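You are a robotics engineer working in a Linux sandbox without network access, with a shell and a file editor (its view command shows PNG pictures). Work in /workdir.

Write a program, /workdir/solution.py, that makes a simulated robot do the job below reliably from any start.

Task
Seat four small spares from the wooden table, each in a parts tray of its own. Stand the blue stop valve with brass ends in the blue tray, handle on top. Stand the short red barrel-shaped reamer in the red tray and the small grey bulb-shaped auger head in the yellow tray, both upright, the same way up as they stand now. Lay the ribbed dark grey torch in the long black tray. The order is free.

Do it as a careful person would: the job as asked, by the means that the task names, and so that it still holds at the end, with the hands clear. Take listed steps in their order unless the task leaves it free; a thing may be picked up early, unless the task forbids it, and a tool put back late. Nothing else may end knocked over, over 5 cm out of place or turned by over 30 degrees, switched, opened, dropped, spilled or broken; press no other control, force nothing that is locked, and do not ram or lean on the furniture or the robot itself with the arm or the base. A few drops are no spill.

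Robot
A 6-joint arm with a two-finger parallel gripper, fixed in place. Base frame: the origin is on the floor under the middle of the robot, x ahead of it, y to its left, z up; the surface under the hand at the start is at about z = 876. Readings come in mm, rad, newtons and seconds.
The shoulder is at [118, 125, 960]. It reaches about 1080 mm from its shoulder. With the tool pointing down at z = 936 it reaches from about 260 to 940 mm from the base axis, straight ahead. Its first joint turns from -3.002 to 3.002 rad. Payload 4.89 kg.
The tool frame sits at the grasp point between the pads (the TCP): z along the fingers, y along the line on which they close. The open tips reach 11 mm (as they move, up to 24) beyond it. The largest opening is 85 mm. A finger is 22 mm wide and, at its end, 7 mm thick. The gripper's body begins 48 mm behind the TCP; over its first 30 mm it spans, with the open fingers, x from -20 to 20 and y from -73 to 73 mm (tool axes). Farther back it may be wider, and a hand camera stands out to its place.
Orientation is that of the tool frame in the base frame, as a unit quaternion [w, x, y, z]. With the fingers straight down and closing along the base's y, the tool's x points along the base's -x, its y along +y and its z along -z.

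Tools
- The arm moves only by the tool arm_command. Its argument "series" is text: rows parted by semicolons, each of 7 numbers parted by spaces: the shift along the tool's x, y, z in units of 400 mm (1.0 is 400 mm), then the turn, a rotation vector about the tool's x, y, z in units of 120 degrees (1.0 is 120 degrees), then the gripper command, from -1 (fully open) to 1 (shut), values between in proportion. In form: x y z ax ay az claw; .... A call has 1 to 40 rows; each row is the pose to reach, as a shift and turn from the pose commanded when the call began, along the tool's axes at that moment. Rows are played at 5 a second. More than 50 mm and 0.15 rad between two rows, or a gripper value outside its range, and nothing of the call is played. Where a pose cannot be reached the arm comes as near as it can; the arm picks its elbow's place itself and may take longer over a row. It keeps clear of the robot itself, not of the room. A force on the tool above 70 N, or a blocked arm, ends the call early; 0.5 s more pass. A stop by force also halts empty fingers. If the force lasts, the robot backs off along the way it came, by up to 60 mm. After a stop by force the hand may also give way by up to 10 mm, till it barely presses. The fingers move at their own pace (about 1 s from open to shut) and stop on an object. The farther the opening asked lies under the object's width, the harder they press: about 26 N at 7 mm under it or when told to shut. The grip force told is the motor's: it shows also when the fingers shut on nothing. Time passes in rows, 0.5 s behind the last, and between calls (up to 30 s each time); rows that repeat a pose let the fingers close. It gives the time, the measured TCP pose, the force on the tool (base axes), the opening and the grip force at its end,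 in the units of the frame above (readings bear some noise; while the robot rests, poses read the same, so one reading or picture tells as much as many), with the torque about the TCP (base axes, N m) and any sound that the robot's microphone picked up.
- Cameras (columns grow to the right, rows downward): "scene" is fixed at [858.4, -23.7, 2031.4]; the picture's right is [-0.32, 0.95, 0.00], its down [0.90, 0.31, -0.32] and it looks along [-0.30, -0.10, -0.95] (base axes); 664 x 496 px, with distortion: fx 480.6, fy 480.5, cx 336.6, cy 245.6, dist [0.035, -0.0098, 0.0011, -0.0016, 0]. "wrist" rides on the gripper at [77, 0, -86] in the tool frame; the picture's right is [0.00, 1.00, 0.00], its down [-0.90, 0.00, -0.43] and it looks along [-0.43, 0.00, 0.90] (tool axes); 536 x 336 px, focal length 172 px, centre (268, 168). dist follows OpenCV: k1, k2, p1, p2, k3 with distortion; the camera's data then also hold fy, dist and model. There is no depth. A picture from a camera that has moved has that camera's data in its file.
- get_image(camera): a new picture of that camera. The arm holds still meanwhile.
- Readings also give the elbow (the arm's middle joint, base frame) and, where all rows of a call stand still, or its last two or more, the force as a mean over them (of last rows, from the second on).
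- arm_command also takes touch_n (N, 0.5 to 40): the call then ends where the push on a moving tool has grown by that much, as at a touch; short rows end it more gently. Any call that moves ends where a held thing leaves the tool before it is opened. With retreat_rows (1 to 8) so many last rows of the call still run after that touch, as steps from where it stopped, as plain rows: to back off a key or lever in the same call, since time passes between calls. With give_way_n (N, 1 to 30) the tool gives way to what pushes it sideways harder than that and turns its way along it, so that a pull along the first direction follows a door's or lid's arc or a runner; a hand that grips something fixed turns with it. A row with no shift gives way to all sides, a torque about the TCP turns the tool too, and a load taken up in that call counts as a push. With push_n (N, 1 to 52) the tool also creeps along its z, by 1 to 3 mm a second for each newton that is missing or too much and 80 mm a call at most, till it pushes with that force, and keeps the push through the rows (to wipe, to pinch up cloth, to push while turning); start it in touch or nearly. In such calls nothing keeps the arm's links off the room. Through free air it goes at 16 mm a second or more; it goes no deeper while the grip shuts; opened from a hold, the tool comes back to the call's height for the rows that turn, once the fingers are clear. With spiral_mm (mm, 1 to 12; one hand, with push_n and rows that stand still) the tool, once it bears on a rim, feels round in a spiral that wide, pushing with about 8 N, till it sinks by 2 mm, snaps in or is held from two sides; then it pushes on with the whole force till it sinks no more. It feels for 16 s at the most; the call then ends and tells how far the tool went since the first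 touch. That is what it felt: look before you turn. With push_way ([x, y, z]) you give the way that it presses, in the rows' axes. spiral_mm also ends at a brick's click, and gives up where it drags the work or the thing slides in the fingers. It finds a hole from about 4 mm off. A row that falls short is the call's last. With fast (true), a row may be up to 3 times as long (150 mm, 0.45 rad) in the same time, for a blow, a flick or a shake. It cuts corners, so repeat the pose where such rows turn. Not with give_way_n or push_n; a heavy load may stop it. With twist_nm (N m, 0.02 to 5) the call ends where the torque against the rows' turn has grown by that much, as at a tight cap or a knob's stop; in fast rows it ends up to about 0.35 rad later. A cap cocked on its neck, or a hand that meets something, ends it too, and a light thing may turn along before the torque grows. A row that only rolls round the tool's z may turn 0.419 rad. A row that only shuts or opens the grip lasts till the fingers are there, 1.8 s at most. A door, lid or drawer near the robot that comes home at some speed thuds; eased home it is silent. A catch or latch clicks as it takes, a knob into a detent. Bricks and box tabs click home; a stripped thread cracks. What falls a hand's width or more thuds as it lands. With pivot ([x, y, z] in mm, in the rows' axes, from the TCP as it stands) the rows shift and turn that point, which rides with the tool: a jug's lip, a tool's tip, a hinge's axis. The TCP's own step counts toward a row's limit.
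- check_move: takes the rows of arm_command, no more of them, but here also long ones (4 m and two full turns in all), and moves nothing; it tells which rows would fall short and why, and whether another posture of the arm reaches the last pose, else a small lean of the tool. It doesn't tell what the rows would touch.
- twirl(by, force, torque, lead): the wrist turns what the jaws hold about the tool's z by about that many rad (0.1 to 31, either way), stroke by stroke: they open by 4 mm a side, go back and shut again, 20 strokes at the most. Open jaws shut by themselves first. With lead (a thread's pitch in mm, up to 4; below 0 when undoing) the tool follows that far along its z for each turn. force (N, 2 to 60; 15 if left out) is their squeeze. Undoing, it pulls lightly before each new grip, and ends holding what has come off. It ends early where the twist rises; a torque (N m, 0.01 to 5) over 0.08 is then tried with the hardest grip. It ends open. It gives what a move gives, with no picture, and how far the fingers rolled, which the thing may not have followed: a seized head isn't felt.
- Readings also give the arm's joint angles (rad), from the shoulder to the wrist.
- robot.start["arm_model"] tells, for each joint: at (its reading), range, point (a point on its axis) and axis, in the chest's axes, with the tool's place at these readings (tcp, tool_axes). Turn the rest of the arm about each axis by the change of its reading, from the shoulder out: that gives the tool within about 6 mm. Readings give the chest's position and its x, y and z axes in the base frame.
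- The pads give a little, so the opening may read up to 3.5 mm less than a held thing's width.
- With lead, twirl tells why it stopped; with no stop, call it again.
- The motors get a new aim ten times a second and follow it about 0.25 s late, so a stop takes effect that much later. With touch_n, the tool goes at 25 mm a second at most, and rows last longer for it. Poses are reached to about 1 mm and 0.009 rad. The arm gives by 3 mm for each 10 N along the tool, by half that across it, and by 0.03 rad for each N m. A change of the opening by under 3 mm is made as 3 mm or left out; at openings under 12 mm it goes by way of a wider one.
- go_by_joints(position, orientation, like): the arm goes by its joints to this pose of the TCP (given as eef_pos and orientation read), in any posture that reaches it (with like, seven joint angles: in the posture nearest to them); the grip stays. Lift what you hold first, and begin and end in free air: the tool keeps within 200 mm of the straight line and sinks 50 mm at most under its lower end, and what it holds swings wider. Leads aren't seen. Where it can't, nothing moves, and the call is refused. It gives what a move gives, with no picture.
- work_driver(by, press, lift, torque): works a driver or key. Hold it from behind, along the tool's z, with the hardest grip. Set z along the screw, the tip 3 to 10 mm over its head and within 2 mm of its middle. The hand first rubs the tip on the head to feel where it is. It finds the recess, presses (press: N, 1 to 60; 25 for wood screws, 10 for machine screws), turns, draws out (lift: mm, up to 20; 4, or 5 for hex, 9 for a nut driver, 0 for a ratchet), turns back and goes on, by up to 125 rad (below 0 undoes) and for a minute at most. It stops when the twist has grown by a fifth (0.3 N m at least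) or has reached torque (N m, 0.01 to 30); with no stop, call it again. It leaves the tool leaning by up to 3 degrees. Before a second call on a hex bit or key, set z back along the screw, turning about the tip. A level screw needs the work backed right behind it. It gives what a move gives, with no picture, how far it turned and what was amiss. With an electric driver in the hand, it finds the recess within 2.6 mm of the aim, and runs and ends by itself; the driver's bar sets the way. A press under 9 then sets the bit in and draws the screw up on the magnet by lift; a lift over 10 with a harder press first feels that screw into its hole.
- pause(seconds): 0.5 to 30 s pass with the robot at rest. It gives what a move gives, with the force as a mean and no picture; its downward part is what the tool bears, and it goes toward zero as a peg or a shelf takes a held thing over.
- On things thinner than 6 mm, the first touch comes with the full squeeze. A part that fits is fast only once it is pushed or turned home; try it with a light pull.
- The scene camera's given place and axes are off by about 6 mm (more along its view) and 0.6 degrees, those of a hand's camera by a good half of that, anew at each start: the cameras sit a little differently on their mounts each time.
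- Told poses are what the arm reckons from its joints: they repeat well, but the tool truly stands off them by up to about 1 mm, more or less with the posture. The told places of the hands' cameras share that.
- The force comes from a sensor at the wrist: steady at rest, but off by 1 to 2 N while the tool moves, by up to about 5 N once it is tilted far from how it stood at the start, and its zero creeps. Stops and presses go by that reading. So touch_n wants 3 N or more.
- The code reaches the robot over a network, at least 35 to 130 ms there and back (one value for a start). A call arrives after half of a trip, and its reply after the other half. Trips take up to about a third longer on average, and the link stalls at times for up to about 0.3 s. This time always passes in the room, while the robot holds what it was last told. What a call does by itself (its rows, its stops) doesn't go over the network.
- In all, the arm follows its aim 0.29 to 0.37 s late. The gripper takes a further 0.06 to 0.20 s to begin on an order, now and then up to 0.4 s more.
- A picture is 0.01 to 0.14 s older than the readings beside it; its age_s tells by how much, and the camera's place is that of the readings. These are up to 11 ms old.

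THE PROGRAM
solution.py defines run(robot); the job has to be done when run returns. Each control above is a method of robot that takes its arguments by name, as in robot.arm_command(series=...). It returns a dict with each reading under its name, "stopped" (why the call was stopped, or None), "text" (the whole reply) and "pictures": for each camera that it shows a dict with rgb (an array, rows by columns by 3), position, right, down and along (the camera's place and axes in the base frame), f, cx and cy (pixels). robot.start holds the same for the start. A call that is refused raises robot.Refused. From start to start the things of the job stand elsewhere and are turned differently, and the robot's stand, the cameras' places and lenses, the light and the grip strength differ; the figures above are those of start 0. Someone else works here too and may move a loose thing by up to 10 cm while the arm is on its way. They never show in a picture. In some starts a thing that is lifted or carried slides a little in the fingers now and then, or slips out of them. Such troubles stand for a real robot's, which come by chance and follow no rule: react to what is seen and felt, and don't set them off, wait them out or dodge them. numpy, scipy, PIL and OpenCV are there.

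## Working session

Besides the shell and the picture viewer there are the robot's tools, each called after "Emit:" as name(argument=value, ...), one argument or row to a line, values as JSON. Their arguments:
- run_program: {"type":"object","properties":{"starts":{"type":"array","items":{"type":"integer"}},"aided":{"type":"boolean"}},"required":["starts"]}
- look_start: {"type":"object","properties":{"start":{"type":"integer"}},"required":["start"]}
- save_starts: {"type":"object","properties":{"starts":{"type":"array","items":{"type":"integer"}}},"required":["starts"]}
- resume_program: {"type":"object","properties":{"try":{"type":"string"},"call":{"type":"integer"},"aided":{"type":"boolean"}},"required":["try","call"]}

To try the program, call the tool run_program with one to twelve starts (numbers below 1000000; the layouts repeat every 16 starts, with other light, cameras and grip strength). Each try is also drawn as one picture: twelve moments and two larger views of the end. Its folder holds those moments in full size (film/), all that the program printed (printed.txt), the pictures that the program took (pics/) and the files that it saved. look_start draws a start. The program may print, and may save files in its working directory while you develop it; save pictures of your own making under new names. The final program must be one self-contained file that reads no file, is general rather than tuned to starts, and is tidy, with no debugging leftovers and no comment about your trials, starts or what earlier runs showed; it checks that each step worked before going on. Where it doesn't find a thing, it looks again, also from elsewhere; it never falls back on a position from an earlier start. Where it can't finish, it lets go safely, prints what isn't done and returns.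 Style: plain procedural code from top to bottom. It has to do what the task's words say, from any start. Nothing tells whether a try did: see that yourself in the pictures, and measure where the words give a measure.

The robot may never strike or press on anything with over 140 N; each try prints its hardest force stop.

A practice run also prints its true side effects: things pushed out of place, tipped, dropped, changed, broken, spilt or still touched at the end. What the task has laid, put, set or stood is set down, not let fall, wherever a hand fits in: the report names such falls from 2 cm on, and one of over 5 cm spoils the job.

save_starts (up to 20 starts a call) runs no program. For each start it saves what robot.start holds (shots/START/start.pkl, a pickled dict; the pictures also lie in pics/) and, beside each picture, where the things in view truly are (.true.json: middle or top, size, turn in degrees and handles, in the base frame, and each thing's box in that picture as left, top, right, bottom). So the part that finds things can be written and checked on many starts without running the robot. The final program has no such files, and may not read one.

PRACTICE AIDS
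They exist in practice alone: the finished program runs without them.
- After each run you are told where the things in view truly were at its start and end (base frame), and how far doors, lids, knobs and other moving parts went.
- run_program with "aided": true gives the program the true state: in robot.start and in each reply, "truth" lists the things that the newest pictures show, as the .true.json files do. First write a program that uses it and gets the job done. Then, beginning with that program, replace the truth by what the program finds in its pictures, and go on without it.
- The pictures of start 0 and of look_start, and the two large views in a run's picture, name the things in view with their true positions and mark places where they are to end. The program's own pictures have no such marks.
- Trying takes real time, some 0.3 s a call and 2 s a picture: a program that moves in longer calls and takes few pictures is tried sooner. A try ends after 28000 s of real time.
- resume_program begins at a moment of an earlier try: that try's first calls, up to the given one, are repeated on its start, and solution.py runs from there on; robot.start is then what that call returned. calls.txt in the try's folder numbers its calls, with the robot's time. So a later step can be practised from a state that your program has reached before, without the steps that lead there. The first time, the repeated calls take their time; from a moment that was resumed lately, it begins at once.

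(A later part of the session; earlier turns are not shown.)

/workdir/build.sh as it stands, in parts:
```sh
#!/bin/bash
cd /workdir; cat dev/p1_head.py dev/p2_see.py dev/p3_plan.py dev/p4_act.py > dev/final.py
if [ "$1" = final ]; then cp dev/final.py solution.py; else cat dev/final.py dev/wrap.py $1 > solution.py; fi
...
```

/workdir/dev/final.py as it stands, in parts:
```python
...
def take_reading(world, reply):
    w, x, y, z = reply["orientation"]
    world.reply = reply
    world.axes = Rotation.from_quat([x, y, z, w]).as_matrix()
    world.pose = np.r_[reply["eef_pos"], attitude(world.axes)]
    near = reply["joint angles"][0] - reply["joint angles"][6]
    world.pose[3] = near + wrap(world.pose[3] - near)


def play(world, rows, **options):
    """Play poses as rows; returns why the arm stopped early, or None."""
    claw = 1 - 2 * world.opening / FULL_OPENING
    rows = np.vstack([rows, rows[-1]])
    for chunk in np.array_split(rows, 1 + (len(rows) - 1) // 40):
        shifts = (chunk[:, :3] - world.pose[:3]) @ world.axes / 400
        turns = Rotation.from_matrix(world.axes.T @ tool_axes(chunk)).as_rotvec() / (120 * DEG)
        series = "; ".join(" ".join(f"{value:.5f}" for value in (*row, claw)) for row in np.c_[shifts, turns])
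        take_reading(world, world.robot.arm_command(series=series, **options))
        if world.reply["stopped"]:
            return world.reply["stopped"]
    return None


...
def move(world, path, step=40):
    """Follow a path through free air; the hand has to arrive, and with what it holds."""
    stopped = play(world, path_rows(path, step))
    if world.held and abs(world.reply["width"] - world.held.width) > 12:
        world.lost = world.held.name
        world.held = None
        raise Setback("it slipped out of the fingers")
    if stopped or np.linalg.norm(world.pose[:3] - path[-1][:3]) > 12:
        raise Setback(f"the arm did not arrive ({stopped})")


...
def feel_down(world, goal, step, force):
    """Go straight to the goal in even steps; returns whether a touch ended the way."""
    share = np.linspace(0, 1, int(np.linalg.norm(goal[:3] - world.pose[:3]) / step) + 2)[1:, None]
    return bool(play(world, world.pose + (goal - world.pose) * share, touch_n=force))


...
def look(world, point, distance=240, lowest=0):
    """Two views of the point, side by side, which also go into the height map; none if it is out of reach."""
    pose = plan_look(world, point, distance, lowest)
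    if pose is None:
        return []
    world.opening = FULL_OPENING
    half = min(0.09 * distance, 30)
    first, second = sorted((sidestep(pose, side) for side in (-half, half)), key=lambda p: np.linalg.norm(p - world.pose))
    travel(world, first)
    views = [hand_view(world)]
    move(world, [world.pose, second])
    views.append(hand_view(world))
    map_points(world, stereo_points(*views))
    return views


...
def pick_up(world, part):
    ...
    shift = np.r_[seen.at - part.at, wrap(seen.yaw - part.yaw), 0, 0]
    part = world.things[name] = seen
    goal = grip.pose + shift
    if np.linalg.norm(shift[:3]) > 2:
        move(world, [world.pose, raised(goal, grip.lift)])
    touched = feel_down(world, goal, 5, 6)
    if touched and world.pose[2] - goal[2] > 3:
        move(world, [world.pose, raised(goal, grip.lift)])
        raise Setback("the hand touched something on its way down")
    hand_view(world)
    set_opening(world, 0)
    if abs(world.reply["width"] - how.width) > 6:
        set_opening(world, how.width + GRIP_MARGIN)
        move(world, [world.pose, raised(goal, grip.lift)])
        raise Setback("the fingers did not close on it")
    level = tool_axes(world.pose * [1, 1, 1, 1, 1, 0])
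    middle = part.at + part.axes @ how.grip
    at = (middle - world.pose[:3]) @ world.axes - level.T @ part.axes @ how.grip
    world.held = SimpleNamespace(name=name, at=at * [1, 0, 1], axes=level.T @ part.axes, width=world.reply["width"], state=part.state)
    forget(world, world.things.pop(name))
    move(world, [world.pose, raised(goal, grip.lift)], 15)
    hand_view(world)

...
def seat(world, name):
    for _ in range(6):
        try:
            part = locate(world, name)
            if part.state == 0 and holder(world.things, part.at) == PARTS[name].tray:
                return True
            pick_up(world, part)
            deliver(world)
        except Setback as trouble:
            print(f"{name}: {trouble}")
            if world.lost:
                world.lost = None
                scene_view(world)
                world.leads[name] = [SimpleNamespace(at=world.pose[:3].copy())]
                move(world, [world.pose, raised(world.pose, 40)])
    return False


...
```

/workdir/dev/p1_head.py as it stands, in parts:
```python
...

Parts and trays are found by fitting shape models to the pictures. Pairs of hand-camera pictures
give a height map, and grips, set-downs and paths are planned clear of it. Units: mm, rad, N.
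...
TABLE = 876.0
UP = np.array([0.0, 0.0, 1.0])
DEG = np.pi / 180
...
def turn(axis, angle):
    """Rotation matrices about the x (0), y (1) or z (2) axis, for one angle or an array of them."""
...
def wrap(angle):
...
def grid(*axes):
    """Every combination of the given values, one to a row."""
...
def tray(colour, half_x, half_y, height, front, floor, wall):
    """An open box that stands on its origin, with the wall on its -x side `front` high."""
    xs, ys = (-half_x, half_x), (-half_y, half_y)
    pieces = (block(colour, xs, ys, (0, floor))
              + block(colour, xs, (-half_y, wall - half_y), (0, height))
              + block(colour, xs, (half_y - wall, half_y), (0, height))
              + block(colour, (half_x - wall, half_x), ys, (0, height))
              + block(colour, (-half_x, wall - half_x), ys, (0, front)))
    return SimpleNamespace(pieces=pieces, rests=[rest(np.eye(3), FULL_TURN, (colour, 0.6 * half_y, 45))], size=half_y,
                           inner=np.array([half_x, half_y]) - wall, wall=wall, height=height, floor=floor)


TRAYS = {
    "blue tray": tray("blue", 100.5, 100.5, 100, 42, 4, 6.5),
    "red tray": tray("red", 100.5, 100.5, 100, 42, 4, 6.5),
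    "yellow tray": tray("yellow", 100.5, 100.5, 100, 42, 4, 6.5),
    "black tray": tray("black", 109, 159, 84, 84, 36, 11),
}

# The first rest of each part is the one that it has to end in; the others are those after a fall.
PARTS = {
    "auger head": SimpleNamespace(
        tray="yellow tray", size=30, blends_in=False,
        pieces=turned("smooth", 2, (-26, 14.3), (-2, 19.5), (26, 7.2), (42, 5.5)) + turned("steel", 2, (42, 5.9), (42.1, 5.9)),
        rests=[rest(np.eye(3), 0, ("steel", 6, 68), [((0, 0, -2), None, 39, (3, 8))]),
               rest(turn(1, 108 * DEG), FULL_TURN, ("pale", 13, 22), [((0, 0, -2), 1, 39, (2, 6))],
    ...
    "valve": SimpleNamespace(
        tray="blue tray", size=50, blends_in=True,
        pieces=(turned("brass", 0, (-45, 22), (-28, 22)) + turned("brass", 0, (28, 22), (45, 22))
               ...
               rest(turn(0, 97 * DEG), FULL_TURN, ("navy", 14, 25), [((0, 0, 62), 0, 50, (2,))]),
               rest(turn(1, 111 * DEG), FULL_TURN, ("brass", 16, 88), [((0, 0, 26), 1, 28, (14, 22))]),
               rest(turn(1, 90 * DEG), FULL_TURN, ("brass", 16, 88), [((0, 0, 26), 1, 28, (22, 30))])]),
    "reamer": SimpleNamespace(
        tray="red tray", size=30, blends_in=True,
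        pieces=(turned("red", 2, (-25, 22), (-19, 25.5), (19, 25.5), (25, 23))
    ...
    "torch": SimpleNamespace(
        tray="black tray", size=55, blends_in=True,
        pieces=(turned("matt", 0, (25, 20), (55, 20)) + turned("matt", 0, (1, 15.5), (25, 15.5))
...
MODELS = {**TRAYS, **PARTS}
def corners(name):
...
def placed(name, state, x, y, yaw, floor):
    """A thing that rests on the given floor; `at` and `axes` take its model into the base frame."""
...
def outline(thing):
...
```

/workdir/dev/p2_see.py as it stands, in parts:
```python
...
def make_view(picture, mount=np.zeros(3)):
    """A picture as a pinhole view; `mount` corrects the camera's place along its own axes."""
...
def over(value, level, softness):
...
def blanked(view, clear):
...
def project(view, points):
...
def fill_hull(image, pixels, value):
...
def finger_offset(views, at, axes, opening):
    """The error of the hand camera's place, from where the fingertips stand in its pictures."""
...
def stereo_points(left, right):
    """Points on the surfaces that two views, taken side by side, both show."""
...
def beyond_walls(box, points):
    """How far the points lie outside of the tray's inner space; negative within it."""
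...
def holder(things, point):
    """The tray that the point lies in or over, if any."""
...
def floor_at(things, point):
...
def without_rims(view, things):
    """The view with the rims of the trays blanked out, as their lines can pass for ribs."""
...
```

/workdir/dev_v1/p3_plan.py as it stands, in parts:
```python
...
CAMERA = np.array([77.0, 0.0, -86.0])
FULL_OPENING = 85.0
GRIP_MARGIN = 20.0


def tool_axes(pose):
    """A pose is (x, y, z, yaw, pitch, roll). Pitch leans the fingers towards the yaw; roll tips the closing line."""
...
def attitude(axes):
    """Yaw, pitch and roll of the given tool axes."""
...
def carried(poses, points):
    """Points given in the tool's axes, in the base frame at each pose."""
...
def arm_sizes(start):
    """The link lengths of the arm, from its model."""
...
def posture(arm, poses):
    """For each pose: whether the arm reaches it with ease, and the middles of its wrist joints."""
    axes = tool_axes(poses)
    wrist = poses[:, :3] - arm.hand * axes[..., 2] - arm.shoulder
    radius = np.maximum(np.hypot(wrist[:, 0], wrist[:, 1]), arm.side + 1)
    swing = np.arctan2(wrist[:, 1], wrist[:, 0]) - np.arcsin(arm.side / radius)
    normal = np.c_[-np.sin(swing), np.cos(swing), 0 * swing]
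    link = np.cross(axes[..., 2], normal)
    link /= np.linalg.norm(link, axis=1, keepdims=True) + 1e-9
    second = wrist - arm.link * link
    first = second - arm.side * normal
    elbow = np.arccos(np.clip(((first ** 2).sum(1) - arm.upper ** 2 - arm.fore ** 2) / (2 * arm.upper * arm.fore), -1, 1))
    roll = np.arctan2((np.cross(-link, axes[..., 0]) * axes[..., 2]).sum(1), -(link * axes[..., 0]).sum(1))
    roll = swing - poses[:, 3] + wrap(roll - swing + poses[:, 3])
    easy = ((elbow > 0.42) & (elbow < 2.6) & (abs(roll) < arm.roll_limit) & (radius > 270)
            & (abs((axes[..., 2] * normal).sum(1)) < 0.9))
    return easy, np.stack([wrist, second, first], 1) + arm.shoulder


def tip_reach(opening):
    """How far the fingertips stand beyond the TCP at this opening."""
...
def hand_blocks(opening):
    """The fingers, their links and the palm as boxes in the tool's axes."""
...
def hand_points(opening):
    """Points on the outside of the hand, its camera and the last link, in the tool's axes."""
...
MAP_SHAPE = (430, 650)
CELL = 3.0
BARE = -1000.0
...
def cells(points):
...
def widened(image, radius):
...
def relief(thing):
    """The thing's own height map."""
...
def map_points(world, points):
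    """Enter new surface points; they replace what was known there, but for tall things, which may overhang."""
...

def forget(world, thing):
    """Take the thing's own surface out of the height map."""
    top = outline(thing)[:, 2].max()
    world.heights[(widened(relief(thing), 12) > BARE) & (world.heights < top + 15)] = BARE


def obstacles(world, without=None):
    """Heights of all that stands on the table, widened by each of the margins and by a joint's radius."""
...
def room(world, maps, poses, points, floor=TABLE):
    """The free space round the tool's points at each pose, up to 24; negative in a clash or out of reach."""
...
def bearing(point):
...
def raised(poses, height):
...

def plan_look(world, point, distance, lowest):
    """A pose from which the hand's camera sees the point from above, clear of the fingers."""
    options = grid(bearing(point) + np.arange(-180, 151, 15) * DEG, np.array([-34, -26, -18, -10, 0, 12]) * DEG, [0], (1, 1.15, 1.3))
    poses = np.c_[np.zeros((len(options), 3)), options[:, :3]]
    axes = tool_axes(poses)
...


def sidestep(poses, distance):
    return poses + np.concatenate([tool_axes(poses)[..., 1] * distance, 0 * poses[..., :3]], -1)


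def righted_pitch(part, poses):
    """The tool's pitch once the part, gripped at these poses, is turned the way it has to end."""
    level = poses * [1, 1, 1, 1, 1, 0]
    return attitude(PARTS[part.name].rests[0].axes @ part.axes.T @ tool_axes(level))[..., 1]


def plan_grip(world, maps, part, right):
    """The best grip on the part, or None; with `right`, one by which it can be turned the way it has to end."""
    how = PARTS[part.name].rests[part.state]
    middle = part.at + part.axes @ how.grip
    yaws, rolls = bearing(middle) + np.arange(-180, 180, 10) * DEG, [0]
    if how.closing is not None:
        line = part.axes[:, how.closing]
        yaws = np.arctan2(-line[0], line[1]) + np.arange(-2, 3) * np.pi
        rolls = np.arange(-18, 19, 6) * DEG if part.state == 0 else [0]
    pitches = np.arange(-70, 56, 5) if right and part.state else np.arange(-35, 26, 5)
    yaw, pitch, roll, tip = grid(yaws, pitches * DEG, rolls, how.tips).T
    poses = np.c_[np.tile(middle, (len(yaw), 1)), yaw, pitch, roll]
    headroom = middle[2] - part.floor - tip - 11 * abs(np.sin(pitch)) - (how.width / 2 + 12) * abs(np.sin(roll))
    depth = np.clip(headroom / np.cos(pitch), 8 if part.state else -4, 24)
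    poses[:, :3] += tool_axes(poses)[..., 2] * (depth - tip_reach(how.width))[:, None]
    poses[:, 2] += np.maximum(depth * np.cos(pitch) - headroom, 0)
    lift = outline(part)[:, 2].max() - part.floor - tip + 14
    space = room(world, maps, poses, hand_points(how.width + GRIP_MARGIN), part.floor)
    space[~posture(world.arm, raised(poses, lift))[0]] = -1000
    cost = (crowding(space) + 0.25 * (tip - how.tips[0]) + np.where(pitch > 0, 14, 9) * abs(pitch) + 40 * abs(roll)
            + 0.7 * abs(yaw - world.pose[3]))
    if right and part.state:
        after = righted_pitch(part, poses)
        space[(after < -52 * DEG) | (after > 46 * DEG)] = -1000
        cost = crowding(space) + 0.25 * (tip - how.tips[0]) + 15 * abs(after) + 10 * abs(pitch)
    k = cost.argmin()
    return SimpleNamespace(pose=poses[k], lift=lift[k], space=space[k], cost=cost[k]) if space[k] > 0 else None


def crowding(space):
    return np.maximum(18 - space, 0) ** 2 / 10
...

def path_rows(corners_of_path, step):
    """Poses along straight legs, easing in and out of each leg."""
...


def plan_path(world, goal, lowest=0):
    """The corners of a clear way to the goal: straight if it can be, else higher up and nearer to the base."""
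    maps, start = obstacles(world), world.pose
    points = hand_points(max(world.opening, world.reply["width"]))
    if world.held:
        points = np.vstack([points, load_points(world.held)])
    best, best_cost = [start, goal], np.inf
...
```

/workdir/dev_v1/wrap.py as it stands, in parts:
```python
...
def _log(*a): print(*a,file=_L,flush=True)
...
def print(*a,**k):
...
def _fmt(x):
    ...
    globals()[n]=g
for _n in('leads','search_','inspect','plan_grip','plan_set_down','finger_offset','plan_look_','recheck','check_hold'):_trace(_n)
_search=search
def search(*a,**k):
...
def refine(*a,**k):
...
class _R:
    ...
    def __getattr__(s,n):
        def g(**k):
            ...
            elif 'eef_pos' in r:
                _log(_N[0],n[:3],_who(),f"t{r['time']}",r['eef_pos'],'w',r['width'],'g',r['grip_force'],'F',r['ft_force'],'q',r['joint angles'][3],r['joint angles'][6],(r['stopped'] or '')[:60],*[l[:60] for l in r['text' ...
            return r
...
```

```bash
cd /workdir && python3 - <<'E'
s=open('dev/p1_head.py').read()
s=s.replace('size=30, blends_in=False,','size=30, sure=0.47, blends_in=False,').replace('size=50, blends_in=True,','size=50, sure=0.4, blends_in=True,').replace('size=30, blends_in=True,','size=30, sure=0.57, blends_in=True,').replace('size=55, blends_in=True,','size=55, sure=0.45, blends_in=True,')
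s=s.replace('[((0, 0, 26), 1, 28, (14, 22))]','[((0, 0, 32), 1, 28, (20,))]').replace('[((0, 0, 26), 1, 28, (22, 30))]','[((0, 0, 32), 1, 28, (30,))]')
s=s.replace('''# The first rest of each part is the one that it has to end in; the others are those after a fall.
''','''# The first rest of each part is the one that it has to end in; the others are those after a fall.
# sure: the fit from which on it counts as found. blends_in: it has much the colour of its tray.
''')
s=s.replace('size=half_y,\n','size=half_y,\n').replace('inner=np.array([half_x, half_y]) - wall, wall=wall,','sure=0.48, inner=np.array([half_x, half_y]) - wall, wall=wall,')
open('dev/p1_head.py','w').write(s)

s=open('dev/p3_plan.py').read()
s=s.replace('GRIP_MARGIN = 20.0\n','GRIP_MARGIN = 20.0\nTIGHT_MARGIN = 9.0\n')
s=s.replace('(elbow > 0.42)','(elbow > 0.35)').replace('& (radius > 270)','& (radius > 290)\n            & (np.hypot(poses[:, 0], poses[:, 1]) > 290)').replace('\n            & (abs((axes[..., 2] * normal)',' & (abs((axes[..., 2] * normal)')
a=s.index('def plan_look(')
s=s[:a]+'''def sidestep(poses, distance):
    return poses + np.concatenate([tool_axes(poses)[..., 1] * distance, 0 * poses[..., :3]], -1)


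def crowding(space):
    return np.maximum(18 - space, 0) ** 2 / 10


def plan_look(world, point, distance, lowest, side):
    """A pose from which the hand's camera, off in the direction `side`, sees the point clear of the fingers."""
    options = grid(bearing(point) + np.arange(-180, 151, 15) * DEG, np.array([-34, -26, -18, -10, 0, 12]) * DEG, [0], (1, 1.15, 1.3))
    poses = np.c_[np.zeros((len(options), 3)), options[:, :3]]
    axes = tool_axes(poses)
    rays = axes @ [-np.sin(10 * DEG), 0, np.cos(10 * DEG)]
    poses[:, :3] = point - rays * distance * options[:, 3:] - axes @ CAMERA
    maps, hand = obstacles(world), hand_points(FULL_OPENING)
    space = np.min([room(world, maps, sidestep(poses, step), hand) for step in (-32, 32)], axis=0)
    cost = (2 * (24 - space) + 50 * np.linalg.norm(rays + side / np.linalg.norm(side), axis=1) + 60 * options[:, 3]
            + 2 * abs(poses[:, 3] - world.pose[3]) + np.maximum(lowest - poses[:, 2], 0))
    return poses[cost.argmin()] if space[cost.argmin()] > 10 else None


def axes_in_hand(part, poses):
    """The part's axes in those of the tool, once the pads have squared it up."""
    how = PARTS[part.name].rests[part.state]
    axes = part.axes if how.period else turn(2, poses[..., 3]) @ how.axes
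    return np.swapaxes(tool_axes(poses * [1, 1, 1, 1, 1, 0]), -1, -2) @ axes


def grip_poses(part, grip):
    """The poses from which the grip can be taken, and for each how much shallower it is than at best."""
    middle = part.at + part.axes @ grip.point
    yaws, rolls = bearing(middle) + np.arange(-180, 180, 10) * DEG, [0]
    if grip.closing is not None:
        line = part.axes[:, grip.closing]
        yaws = np.arctan2(-line[0], line[1]) + np.arange(-2, 3) * np.pi
        rolls = np.arange(-12, 13, 4) * DEG
    pitches = np.arange(-70, 56, 5) if part.state else np.arange(-35, 26, 5)
    yaw, pitch, roll, tip = grid(yaws, pitches * DEG, rolls, grip.tips).T
    poses = np.c_[np.tile(middle, (len(yaw), 1)), yaw, pitch, roll]
    tip = tip + 11 * abs(np.sin(pitch)) + (grip.width / 2 + 8) * abs(np.sin(roll))
    headroom = middle[2] - part.floor - tip
    depth = np.clip(headroom / np.cos(pitch), 8 if part.state else -4, 24)
    poses[:, :3] += tool_axes(poses)[..., 2] * (depth - tip_reach(grip.width))[:, None]
    poses[:, 2] += np.maximum(depth * np.cos(pitch) - headroom, 0)
    return poses, tip - grip.tips[0]


def plan_grip(world, maps, part):
    """The best grip on the part, or None. For a fallen part, grips by which it can be righted come first."""
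    rests, plans = PARTS[part.name].rests, []
    how = rests[part.state]
    for (rank, grip), margin in itertools.product(enumerate(how.grips), (GRIP_MARGIN, TIGHT_MARGIN)):
        poses, shallow = grip_poses(part, grip)
        lift = max(outline(part)[:, 2].max() - part.floor - grip.tips[0] + 14, 45)
        space = room(world, maps, poses, hand_points(grip.width + margin), part.floor)
        space[~posture(world.arm, raised(poses, lift))[0]] = -1000
        _, pitch, roll = attitude(rests[how.then].axes @ np.swapaxes(axes_in_hand(part, poses), -1, -2)).T
        rights = (pitch > -66 * DEG) & (pitch < 48 * DEG) & (abs(roll) < 5 * DEG) & (space > 3)
        lean = np.where(pitch > 0, 14, 6) * pitch ** 2 + 6 * poses[:, 4] ** 2
        cost = (crowding(space) + 0.5 * shallow + 20 * abs(poses[:, 5]) + 0.7 * abs(poses[:, 3] - world.pose[3])
                + np.where(rights, lean, 40 + 20 * abs(poses[:, 4])) + 8 * rank + GRIP_MARGIN - margin)
        k = cost.argmin()
        plans.append(SimpleNamespace(pose=poses[k], lift=lift, grip=grip, opening=grip.width + margin, rights=rights[k],
                                     space=space[k], cost=cost[k]))
    return min((plan for plan in plans if plan.space > -4), key=lambda plan: plan.cost, default=None)


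def load_points(held):
    return corners(held.name)[::2] @ held.axes.T + held.at


def plan_set_down(world, maps, spots, state, floor):
    """Ways of setting the held part down in the given rest at one of the spots (x, y, cost), the best first."""
    held = world.held
    _, pitch, roll = attitude(PARTS[held.name].rests[state].axes @ held.axes.T)
    standing = placed(held.name, state, 0, 0, 0, floor)
    lift = outline(standing)[:, 2].max() - floor + 20
    points, plans = np.vstack([hand_points(held.width + GRIP_MARGIN), load_points(held)]), []
    for yaw in bearing(spots[0]) + np.arange(-180, 180, 15) * DEG:
        poses = np.c_[spots[:, :2], np.tile([standing.at[2], yaw, pitch, roll], (len(spots), 1))]
        poses[:, :3] -= tool_axes(poses[0]) @ held.at
        space = room(world, maps, poses, points, floor)
        space[~posture(world.arm, raised(poses, 125))[0]] = -1000
        cost = crowding(space) + spots[:, 2] + 0.7 * abs(yaw - world.pose[3])
        k = cost.argmin()
        axes = tool_axes(poses[k]) @ held.axes @ standing.axes.T
        part = placed(held.name, state, *spots[k, :2], bearing(axes[:, 0]), floor)
        plans.append(SimpleNamespace(pose=poses[k], lift=lift, part=part, space=space[k], cost=cost[k]))
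    return sorted((plan for plan in plans if plan.space > 5), key=lambda plan: plan.cost)


def tray_spots(box):
    offsets = grid(np.arange(-40, 41, 10), np.arange(-40, 41, 10), [0])
    return np.c_[(offsets @ box.axes.T + box.at)[:, :2], 0.12 * np.linalg.norm(offsets, axis=1)]


def table_spots(world, maps):
    """Places where the table was seen to be bare, with a cost that grows near other things and far from the hand."""
    bare = cv2.blur(np.float32(abs(world.heights - TABLE) < 7), (41, 41))
    clearance = CELL * cv2.distanceTransform(np.uint8(maps[..., 0] < TABLE + 15), cv2.DIST_L2, 5)
    spots = grid(range(420, 800, 25), range(-700, 500, 25))
    spots = spots[(bare[cells(spots)] > 0.25) & (clearance[cells(spots)] > 55) & (np.linalg.norm(spots, axis=1) < 800)]
    cost = 0.03 * np.linalg.norm(spots - world.pose[:2], axis=1) - 0.25 * np.minimum(clearance[cells(spots)], 120)
    return np.c_[spots, cost][np.argsort(cost)[:70]]


def plan_stopover(world, maps):
    """Where to set the held part down on the table: righted if it can be, else so that the next grip can right it."""
    held, spots = world.held, table_spots(world, maps)
    if not len(spots):
        return None
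    plans = plan_set_down(world, maps, spots, PARTS[held.name].rests[held.state].then, TABLE)
    if plans:
        return plans[0]
    plans = plan_set_down(world, maps, spots, held.state, TABLE)
    grips = [plan_grip(world, maps, plan.part) for plan in plans]
    costs = [plan.cost + (grip.cost if grip else 200) for plan, grip in zip(plans, grips)]
    return plans[np.argmin(costs)] if plans else None


'''+s[s.index('def path_rows('):]
s=s.replace('def plan_path(world, goal, lowest=0):','def plan_path(world, goal):').replace('maps, start = obstacles(world), world.pose','maps, start = np.maximum(obstacles(world), TABLE), world.pose')
s=s.replace('''        points = np.vstack([points, load_points(world.held)])''','''        load = load_points(world.held)
        points = np.vstack([points, load, load - world.held.sag * UP @ world.axes])''')
open('dev/p3_plan.py','w').write(s)
E
cat > dev/p4_act.py <<'E'
# ---------------------------------------------------------------- moving

class Setback(Exception):
    """A step did not work; it has to be tried afresh."""


def take_reading(world, reply):
    w, x, y, z = reply["orientation"]
    world.reply = reply
    world.axes = Rotation.from_quat([x, y, z, w]).as_matrix()
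    world.pose = np.r_[reply["eef_pos"], attitude(world.axes)]
    near = reply["joint angles"][0] - reply["joint angles"][6]
    world.pose[3] = near + wrap(world.pose[3] - near)


def play(world, rows, **options):
    """Play poses as rows; returns why the arm stopped early, or None."""
    claw = 1 - 2 * world.opening / FULL_OPENING
    rows = np.vstack([rows, rows[-1]])
    for chunk in np.array_split(rows, 1 + (len(rows) - 1) // 40):
        shifts = (chunk[:, :3] - world.pose[:3]) @ world.axes / 400
        turns = Rotation.from_matrix(world.axes.T @ tool_axes(chunk)).as_rotvec() / (120 * DEG)
        series = "; ".join(" ".join(f"{value:.5f}" for value in (*row, claw)) for row in np.c_[shifts, turns])
        take_reading(world, world.robot.arm_command(series=series, **options))
        if world.reply["stopped"] or np.linalg.norm(world.pose[:3] - chunk[-1, :3]) > 12:
            return world.reply["stopped"] or "it fell short"
    return None


def set_opening(world, opening):
    world.opening = min(opening, FULL_OPENING)
    play(world, world.pose[None])


def check_hold(world, rows, stopped):
    """Make sure that the part is still held as it was; if it is gone, note where along the rows to look for it."""
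    held = world.held
    if not held or (abs(world.reply["width"] - held.width) < 5 and "left the tool" not in (stopped or "")):
        return
    set_opening(world, 0)
    if world.reply["width"] > 5:
        held.width, held.sag = world.reply["width"], 35
        raise Setback("it slid in the fingers")
    way = rows[:np.linalg.norm(rows[:, :3] - world.pose[:3], axis=1).argmin() + 1, :3]
    behind = np.linalg.norm((way - way[-1])[:, :2], axis=1)
    world.places[held.name] = [way[abs(behind - 55).argmin()] if stopped else way[0], *way[::-1]]
    world.fallen.add(held.name)
    world.held = None
    raise Setback("it slipped out of the fingers")


def move(world, path, step=40):
    """Follow a path through free air; the hand has to arrive, and with what it holds."""
    rows = path_rows(path, step)
    stopped = play(world, rows)
    check_hold(world, rows, stopped)
    if stopped:
        raise Setback(f"the arm did not arrive ({stopped})")


def travel(world, goal):
    move(world, plan_path(world, goal), 35 if world.held else 45)


def feel_down(world, goal, step, force):
    """Go straight to the goal in even steps; returns whether a touch ended the way."""
    share = np.linspace(0, 1, int(np.linalg.norm(goal[:3] - world.pose[:3]) / step) + 2)[1:, None]
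    rows = world.pose + (goal - world.pose) * share
    stopped = play(world, rows, touch_n=force)
    check_hold(world, rows, stopped)
    return bool(stopped)


def back_off(world):
    """Bring the empty hand straight up, out from among the things; by the joints if it is stuck."""
    for height in (60, 40, 20):
        goal = raised(world.pose, height)
        if posture(world.arm, goal[None])[0][0] and not play(world, path_rows([world.pose, goal], 15)):
            return
    if not posture(world.arm, world.pose[None])[0][0] and np.hypot(*world.pose[:2]) < 600:
        start = world.robot.start
        take_reading(world, world.robot.go_by_joints(position=list(start["eef_pos"]), orientation=list(start["orientation"]),
                                                     like=list(start["joint angles"])))


# ---------------------------------------------------------------- looking

def hand_view(world):
    """A picture from the hand's camera, with the hand and what it holds blanked out."""
    view = make_view(world.robot.get_image(camera="wrist")["pictures"]["wrist"], world.mount)
    clear = np.ones(view.rgb.shape[:2], np.float32)
    solids = [grid(*spans) for spans in hand_blocks(world.reply["width"]) + [((-38, 38), (-42, 42), (-80, -62))]]
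    for points in solids + ([load_points(world.held)] if world.held else []):
        fill_hull(clear, project(view, carried(world.pose, points)), 0.0)
    return blanked(view, cv2.erode(clear, np.ones((7, 7))))


def scene_view(world):
    return make_view(world.robot.get_image(camera="scene")["pictures"]["scene"])


def look(world, point, distance=240, lowest=0, side=UP):
    """Two views of the point, side by side, which also go into the height map; none if it is out of reach."""
    pose = plan_look(world, point, distance, lowest, side)
    if pose is None:
        return []
    half = min(0.09 * distance, 30)
    first, second = sorted((sidestep(pose, step) for step in (-half, half)), key=lambda p: np.linalg.norm(p - world.pose))
    travel(world, first)
    if world.opening < FULL_OPENING:
        set_opening(world, FULL_OPENING)
    views = [hand_view(world)]
    move(world, [world.pose, second])
    views.append(hand_view(world))
    map_points(world, stereo_points(*views))
    return views


def polar(radius, degrees):
    return np.array([radius * np.cos(degrees * DEG), radius * np.sin(degrees * DEG), TABLE])


def survey(world):
    """Look over the work space from high up and set the hand's camera right; returns the pairs of views."""
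    stations = [(470, 12), (470, -20), (500, -52), (830, -42), (830, -15), (830, 12)]
    if bearing(world.pose) < -0.3:
        stations = stations[2::-1] + stations[:2:-1]
    pairs = [pair for pair in (look(world, polar(*station), 390, 1170) for station in stations) if pair]
    views = [view for pair in pairs for view in pair]
    world.mount = finger_offset(views[::-1], world.pose[:3], world.axes, world.reply["width"])
    for view in views:
        view.at = view.at + world.mount @ view.axes
    return pairs


def is_plausible(world, thing):
    """Whether the height map allows the thing here: in reach, on the table, and not where something else stands."""
    if not 320 < np.hypot(*thing.at[:2]) < 1120:
        return False
    if thing.name in PARTS and holder(world.things, thing.at):
        return True
    here = cells(thing.at + grid(range(-12, 13, 3), range(-12, 13, 3), [0]))
    around = cells(thing.at + grid(range(-150, 151, 6), range(-150, 151, 6), [0]))
    if thing.name in world.met and (world.clutter[here] > TABLE + 9).mean() > 0.4:
        return False
    return ((world.heights[here] > outline(thing)[:, 2].max() + 20).mean() < 0.3
            and (abs(world.heights[around] - TABLE) < 7).mean() > 0.02)


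def leads(world, name, groups, states=(0,)):
    """The likely poses of the thing in groups of views from high up, the best first."""
    found = []
    for views in groups:
        middle, radius = (views[0].at, 330) if views[0].at[2] < TABLE + 600 else (polar(650, -12), 700)
        found += search(name, views, world.things if name in PARTS else {}, middle, radius, 5 if name in PARTS else 2, states)
    distinct = []
    for thing in sorted(found, key=lambda thing: -thing.score):
        if is_plausible(world, thing) and all(np.linalg.norm(thing.at - other.at) > 40 for other in distinct):
            distinct.append(thing)
    return distinct


def update_trays(world, views):
    """Follow the trays that lie under these views; returns the names of those that were seen well."""
    seen = []
    for name in TRAYS:
        old = world.things.get(name)
        if old and beyond_walls(old, views[0].at) < 90:
            new = refine(old, views)
            if new.score < TRAYS[name].sure:
                others = [box for box in search(name, views, {}, old.at, 160, 2) if box.score > new.score + 0.1]
                new = others[0] if others else new
            if new.score > TRAYS[name].sure:
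                world.things[name] = new
                seen.append(name)
    return seen


def find_tray(world, name):
    """Make sure that the tray's place is known, by looking again from other places if need be."""
    for point in [None] + stations_near(world.pose):
        if name in world.things:
            return True
        views = [scene_view(world)] if point is None else look(world, point, 330, 1120)
        found = leads(world, name, [views] if views else [])
        if found and found[0].score > TRAYS[name].sure:
            world.things[name] = found[0]
    return name in world.things


def stations_near(point):
    """Places that together cover the work space, the nearest first."""
    stations = [polar(radius, degrees) for radius, step in ((430, 24), (630, 16), (830, 12)) for degrees in range(-56, 29, step)]
    return sorted(stations, key=lambda station: np.linalg.norm((station - point)[:2]))


def close_views(world, point, side=UP):
    views = look(world, np.r_[point[:2], floor_at(world.things, point) + 20], side=side)
    if views:
        update_trays(world, views)
    return [without_rims(view, world.things) for view in views]


def inspect(world, name, point):
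    """Look closely at a place; returns the best fit of the part there or nearby, if there is any."""
    views = close_views(world, point)
    found = search(name, views, world.things, point, 190, 5, range(len(PARTS[name].rests))) if views else []
    found = [part for part in found if is_plausible(world, part)]
    if not found or found[0].score < PARTS[name].sure or np.linalg.norm((found[0].at - point)[:2]) > 50:
        return found[0] if found else None
    best = found[0]
    rivals = [part for part in found if part.score > best.score - 0.07 and np.linalg.norm(part.at - best.at) < 70
              and (part.state != best.state or abs(wrap(part.yaw - best.yaw)) > 2 and part.state + (name == "torch"))]
    if rivals:
        way = best.axes[:, 2 if best.state else 1] * [1, 1, 0] + [1e-3, 0, 0]
        more = close_views(world, best.at, UP + 0.45 * way / np.linalg.norm(way))
        scores = [refine(part, views + more).score for part in [best] + rivals]
        best = ([best] + rivals)[np.argmax(scores)]
    return best


def places_to_try(world, name):
    """Where to look for the part: where it should be, then where the scene camera hints, then all over."""
    places = world.places[name]
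    yield from places
    yield from (part.at for part in leads(world, name, [[scene_view(world)]], range(len(PARTS[name].rests)))[:2])
    yield from stations_near(places[0] if places else world.pose[:3])


def locate(world, name):
    """Find the part by close looks; the last of them is from straight above it."""
    world.things.pop(name, None)
    tried, doubtful = [], []
    for point in places_to_try(world, name):
        if any(np.linalg.norm((point - other)[:2]) < 70 for other in tried):
            continue
        tried.append(point)
        part = inspect(world, name, point)
        if part and part.score > 0.85 * PARTS[name].sure and np.linalg.norm((part.at - point)[:2]) > 50:
            tried.append(part.at)
            part = inspect(world, name, part.at)
        if part and part.score > 0.85 * PARTS[name].sure and np.linalg.norm((part.at - tried[-1])[:2]) < 50:
            doubtful.append(part)
            if part.score > PARTS[name].sure:
                break
    part = max(doubtful, key=lambda part: part.score, default=None)
    if part:
        world.things[name], world.places[name] = part, [part.at]
        if name not in world.met:
            forget(world.clutter, part)
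            world.met.add(name)
    return part


# ---------------------------------------------------------------- the steps

def pick_up(world, part, plan):
    """Come down round the part, close on it and lift it."""
    above = raised(plan.pose, plan.lift)
    if world.pose[2] > above[2] + 30:
        world.opening = plan.opening
    travel(world, above)
    if world.opening != plan.opening:
        set_opening(world, plan.opening)
    seen = refine(part, [without_rims(hand_view(world), world.things)])
    moved = seen.score < 0.55 * part.score or np.linalg.norm(seen.at - part.at) > 7
    if moved and np.linalg.norm(part.at - world.doubted) > 4:
        world.doubted = part.at
        raise Setback("it is no longer where it was seen")
    if feel_down(world, plan.pose, 5, 6) and world.pose[2] - plan.pose[2] > 4:
        raise Setback("the hand touched something on its way down")
    set_opening(world, 0)
    if abs(world.reply["width"] - plan.grip.width) > 6:
        set_opening(world, plan.opening)
        raise Setback("the fingers did not close on it")
    axes = axes_in_hand(part, plan.pose)
    at = (part.at + part.axes @ plan.grip.point - world.pose[:3]) @ world.axes - axes @ plan.grip.point
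    world.held = SimpleNamespace(name=part.name, state=part.state, at=at * [1, 0, 1], axes=axes, width=world.reply["width"], sag=0)
    forget(world.heights, world.things.pop(part.name))
    move(world, [world.pose, above], 15)


def set_down(world, plan, way_is_clear):
    """Lower the part till it bears on the floor, open the fingers and leave upwards."""
    held = world.held
    slow = raised(plan.pose, 30 + held.sag)
    if world.pose[2] > slow[2] + 5:
        if way_is_clear:
            move(world, [world.pose, slow], 15)
        elif feel_down(world, slow, 5, 5):
            raise Setback("it touched something on its way down")
    touched = feel_down(world, raised(plan.pose, -8), 2.5, 4)
    if touched and world.pose[2] > plan.pose[2] + 8:
        feel_down(world, raised(plan.pose, -8), 1.5, 5)
    let_go(world)
    world.places[held.name] = [plan.part.at]
    world.things[held.name] = plan.part
    move(world, [world.pose, raised(world.pose, plan.lift)], 15)


def let_go(world):
    held, world.held = world.held, None
    world.fallen.discard(held.name)
    set_opening(world, held.width + GRIP_MARGIN)


def deliver(world):
    """Set the held part down in its tray, or on the table if it has to be gripped anew first."""
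    held = world.held
    name = PARTS[held.name].tray
    tray_floor = TABLE + TRAYS[name].floor
    for _ in range(3):
        box, maps = world.things[name], obstacles(world)
        final = PARTS[held.name].rests[held.state].then == 0
        plans = plan_set_down(world, maps, tray_spots(box), 0, tray_floor) if final else []
        if not plans:
            break
        within = holder(world.things, world.pose[:3]) == name and not held.state
        travel(world, raised(plans[0].pose, held.sag + (45 if within else TABLE + TRAYS[name].height + 25 - tray_floor)))
        seen = within or name in update_trays(world, [hand_view(world)])
        if np.linalg.norm(world.things[name].at - box.at) < 12:
            return set_down(world, plans[0], seen)
    plan = plan_stopover(world, obstacles(world))
    if not plan:
        raise Setback("there is no place to set it down")
    travel(world, raised(plan.pose, held.sag + 60))
    set_down(world, plan, False)


def seat(world, name):
    """Work on the part till a close look shows it seated. Returns whether it is, and whether it was handled."""
    handled = False
    for _ in range(14):
        try:
            if not world.held:
                part = locate(world, name) if find_tray(world, PARTS[name].tray) else None
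                if not part:
                    print(f"{name}: it or its tray was not found")
                    break
                seated = part.state == 0 and holder(world.things, part.at) == PARTS[name].tray
                plan = None if seated and name not in world.fallen else plan_grip(world, obstacles(world, name), part)
                if seated and not (plan and plan.space > 5):
                    return True, handled
                if not plan:
                    print(f"{name}: there is no room for the fingers")
                    break
                handled = True
                pick_up(world, part, plan)
            deliver(world)
        except (Setback, world.robot.Refused) as trouble:
            print(f"{name}: {trouble}")
            if not world.held:
                back_off(world)
    put_away(world)
    return False, handled


def put_away(world):
    """If a part is still held, lower it onto whatever is under it and let go there."""
    if world.held:
        world.places[world.held.name] = [world.pose[:3]]
        try:
            feel_down(world, raised(world.pose, TABLE + 25 - world.pose[2]), 4, 4)
            let_go(world)
        except Setback as trouble:
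            print(f"while letting go: {trouble}")
            put_away(world)
        back_off(world)


def run(robot):
    world = SimpleNamespace(robot=robot, arm=arm_sizes(robot.start), mount=np.zeros(3), opening=FULL_OPENING, held=None,
                            heights=np.full(MAP_SHAPE, BARE, np.float32), things={}, places={}, met=set(), fallen=set(),
                            doubted=np.zeros(3))
    take_reading(world, robot.start)
    groups = survey(world) + [[scene_view(world)]]
    world.clutter = world.heights.copy()
    for name in MODELS:
        found = leads(world, name, groups)
        world.places[name] = [thing.at for thing in found[:4]]
        if found and found[0].score > MODELS[name].sure:
            world.things[name] = found[0]

    # Go round till a round finds nothing left to move, so that all four are seen in place at the end.
    for _ in range(4):
        results = {name: seat(world, name) for name in PARTS}
        if not any(handled for _, handled in results.values()):
            break
    back_off(world)
    open_items = [name for name, (seated, _) in results.items() if not seated]
    print("Not done: " + ", ".join(open_items) if open_items else "All four parts are seated.")
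E
python3 - <<'E'
s=open('/workdir/dev/p3_plan.py').read()
s=s.replace('def forget(world, thing):','def forget(heights, thing):').replace('out of the height map."""\n    top','out of a height map."""\n    top').replace('world.heights[(widened(relief(thing), 12) > BARE) & (world.heights < top + 15)]','heights[(widened(relief(thing), 12) > BARE) & (heights < top + 15)]').replace('        forget(world, thing)','        forget(world.heights, thing)')
open('/workdir/dev/p3_plan.py','w').write(s)
s=open('/workdir/dev/wrap.py').read()
s=s.replace("'recheck','check_hold')","'plan_stopover','update_trays')").replace("'plan_grip','plan_set_down',","")
s=s.replace("_search=search","""_pu=pick_up
def pick_up(w,part,plan): _log('  > grip',_fmt(plan),'open',plan.opening,'rights',plan.rights);return _pu(w,part,plan)
_sd=set_down
def set_down(w,plan,c): _log('  > set',_fmt(plan),'state',plan.part.state,c);return _sd(w,plan,c)
_search=search""")
open('/workdir/dev/wrap.py','w').write(s)
E
./build.sh
```

```text
1247 solution.py
```

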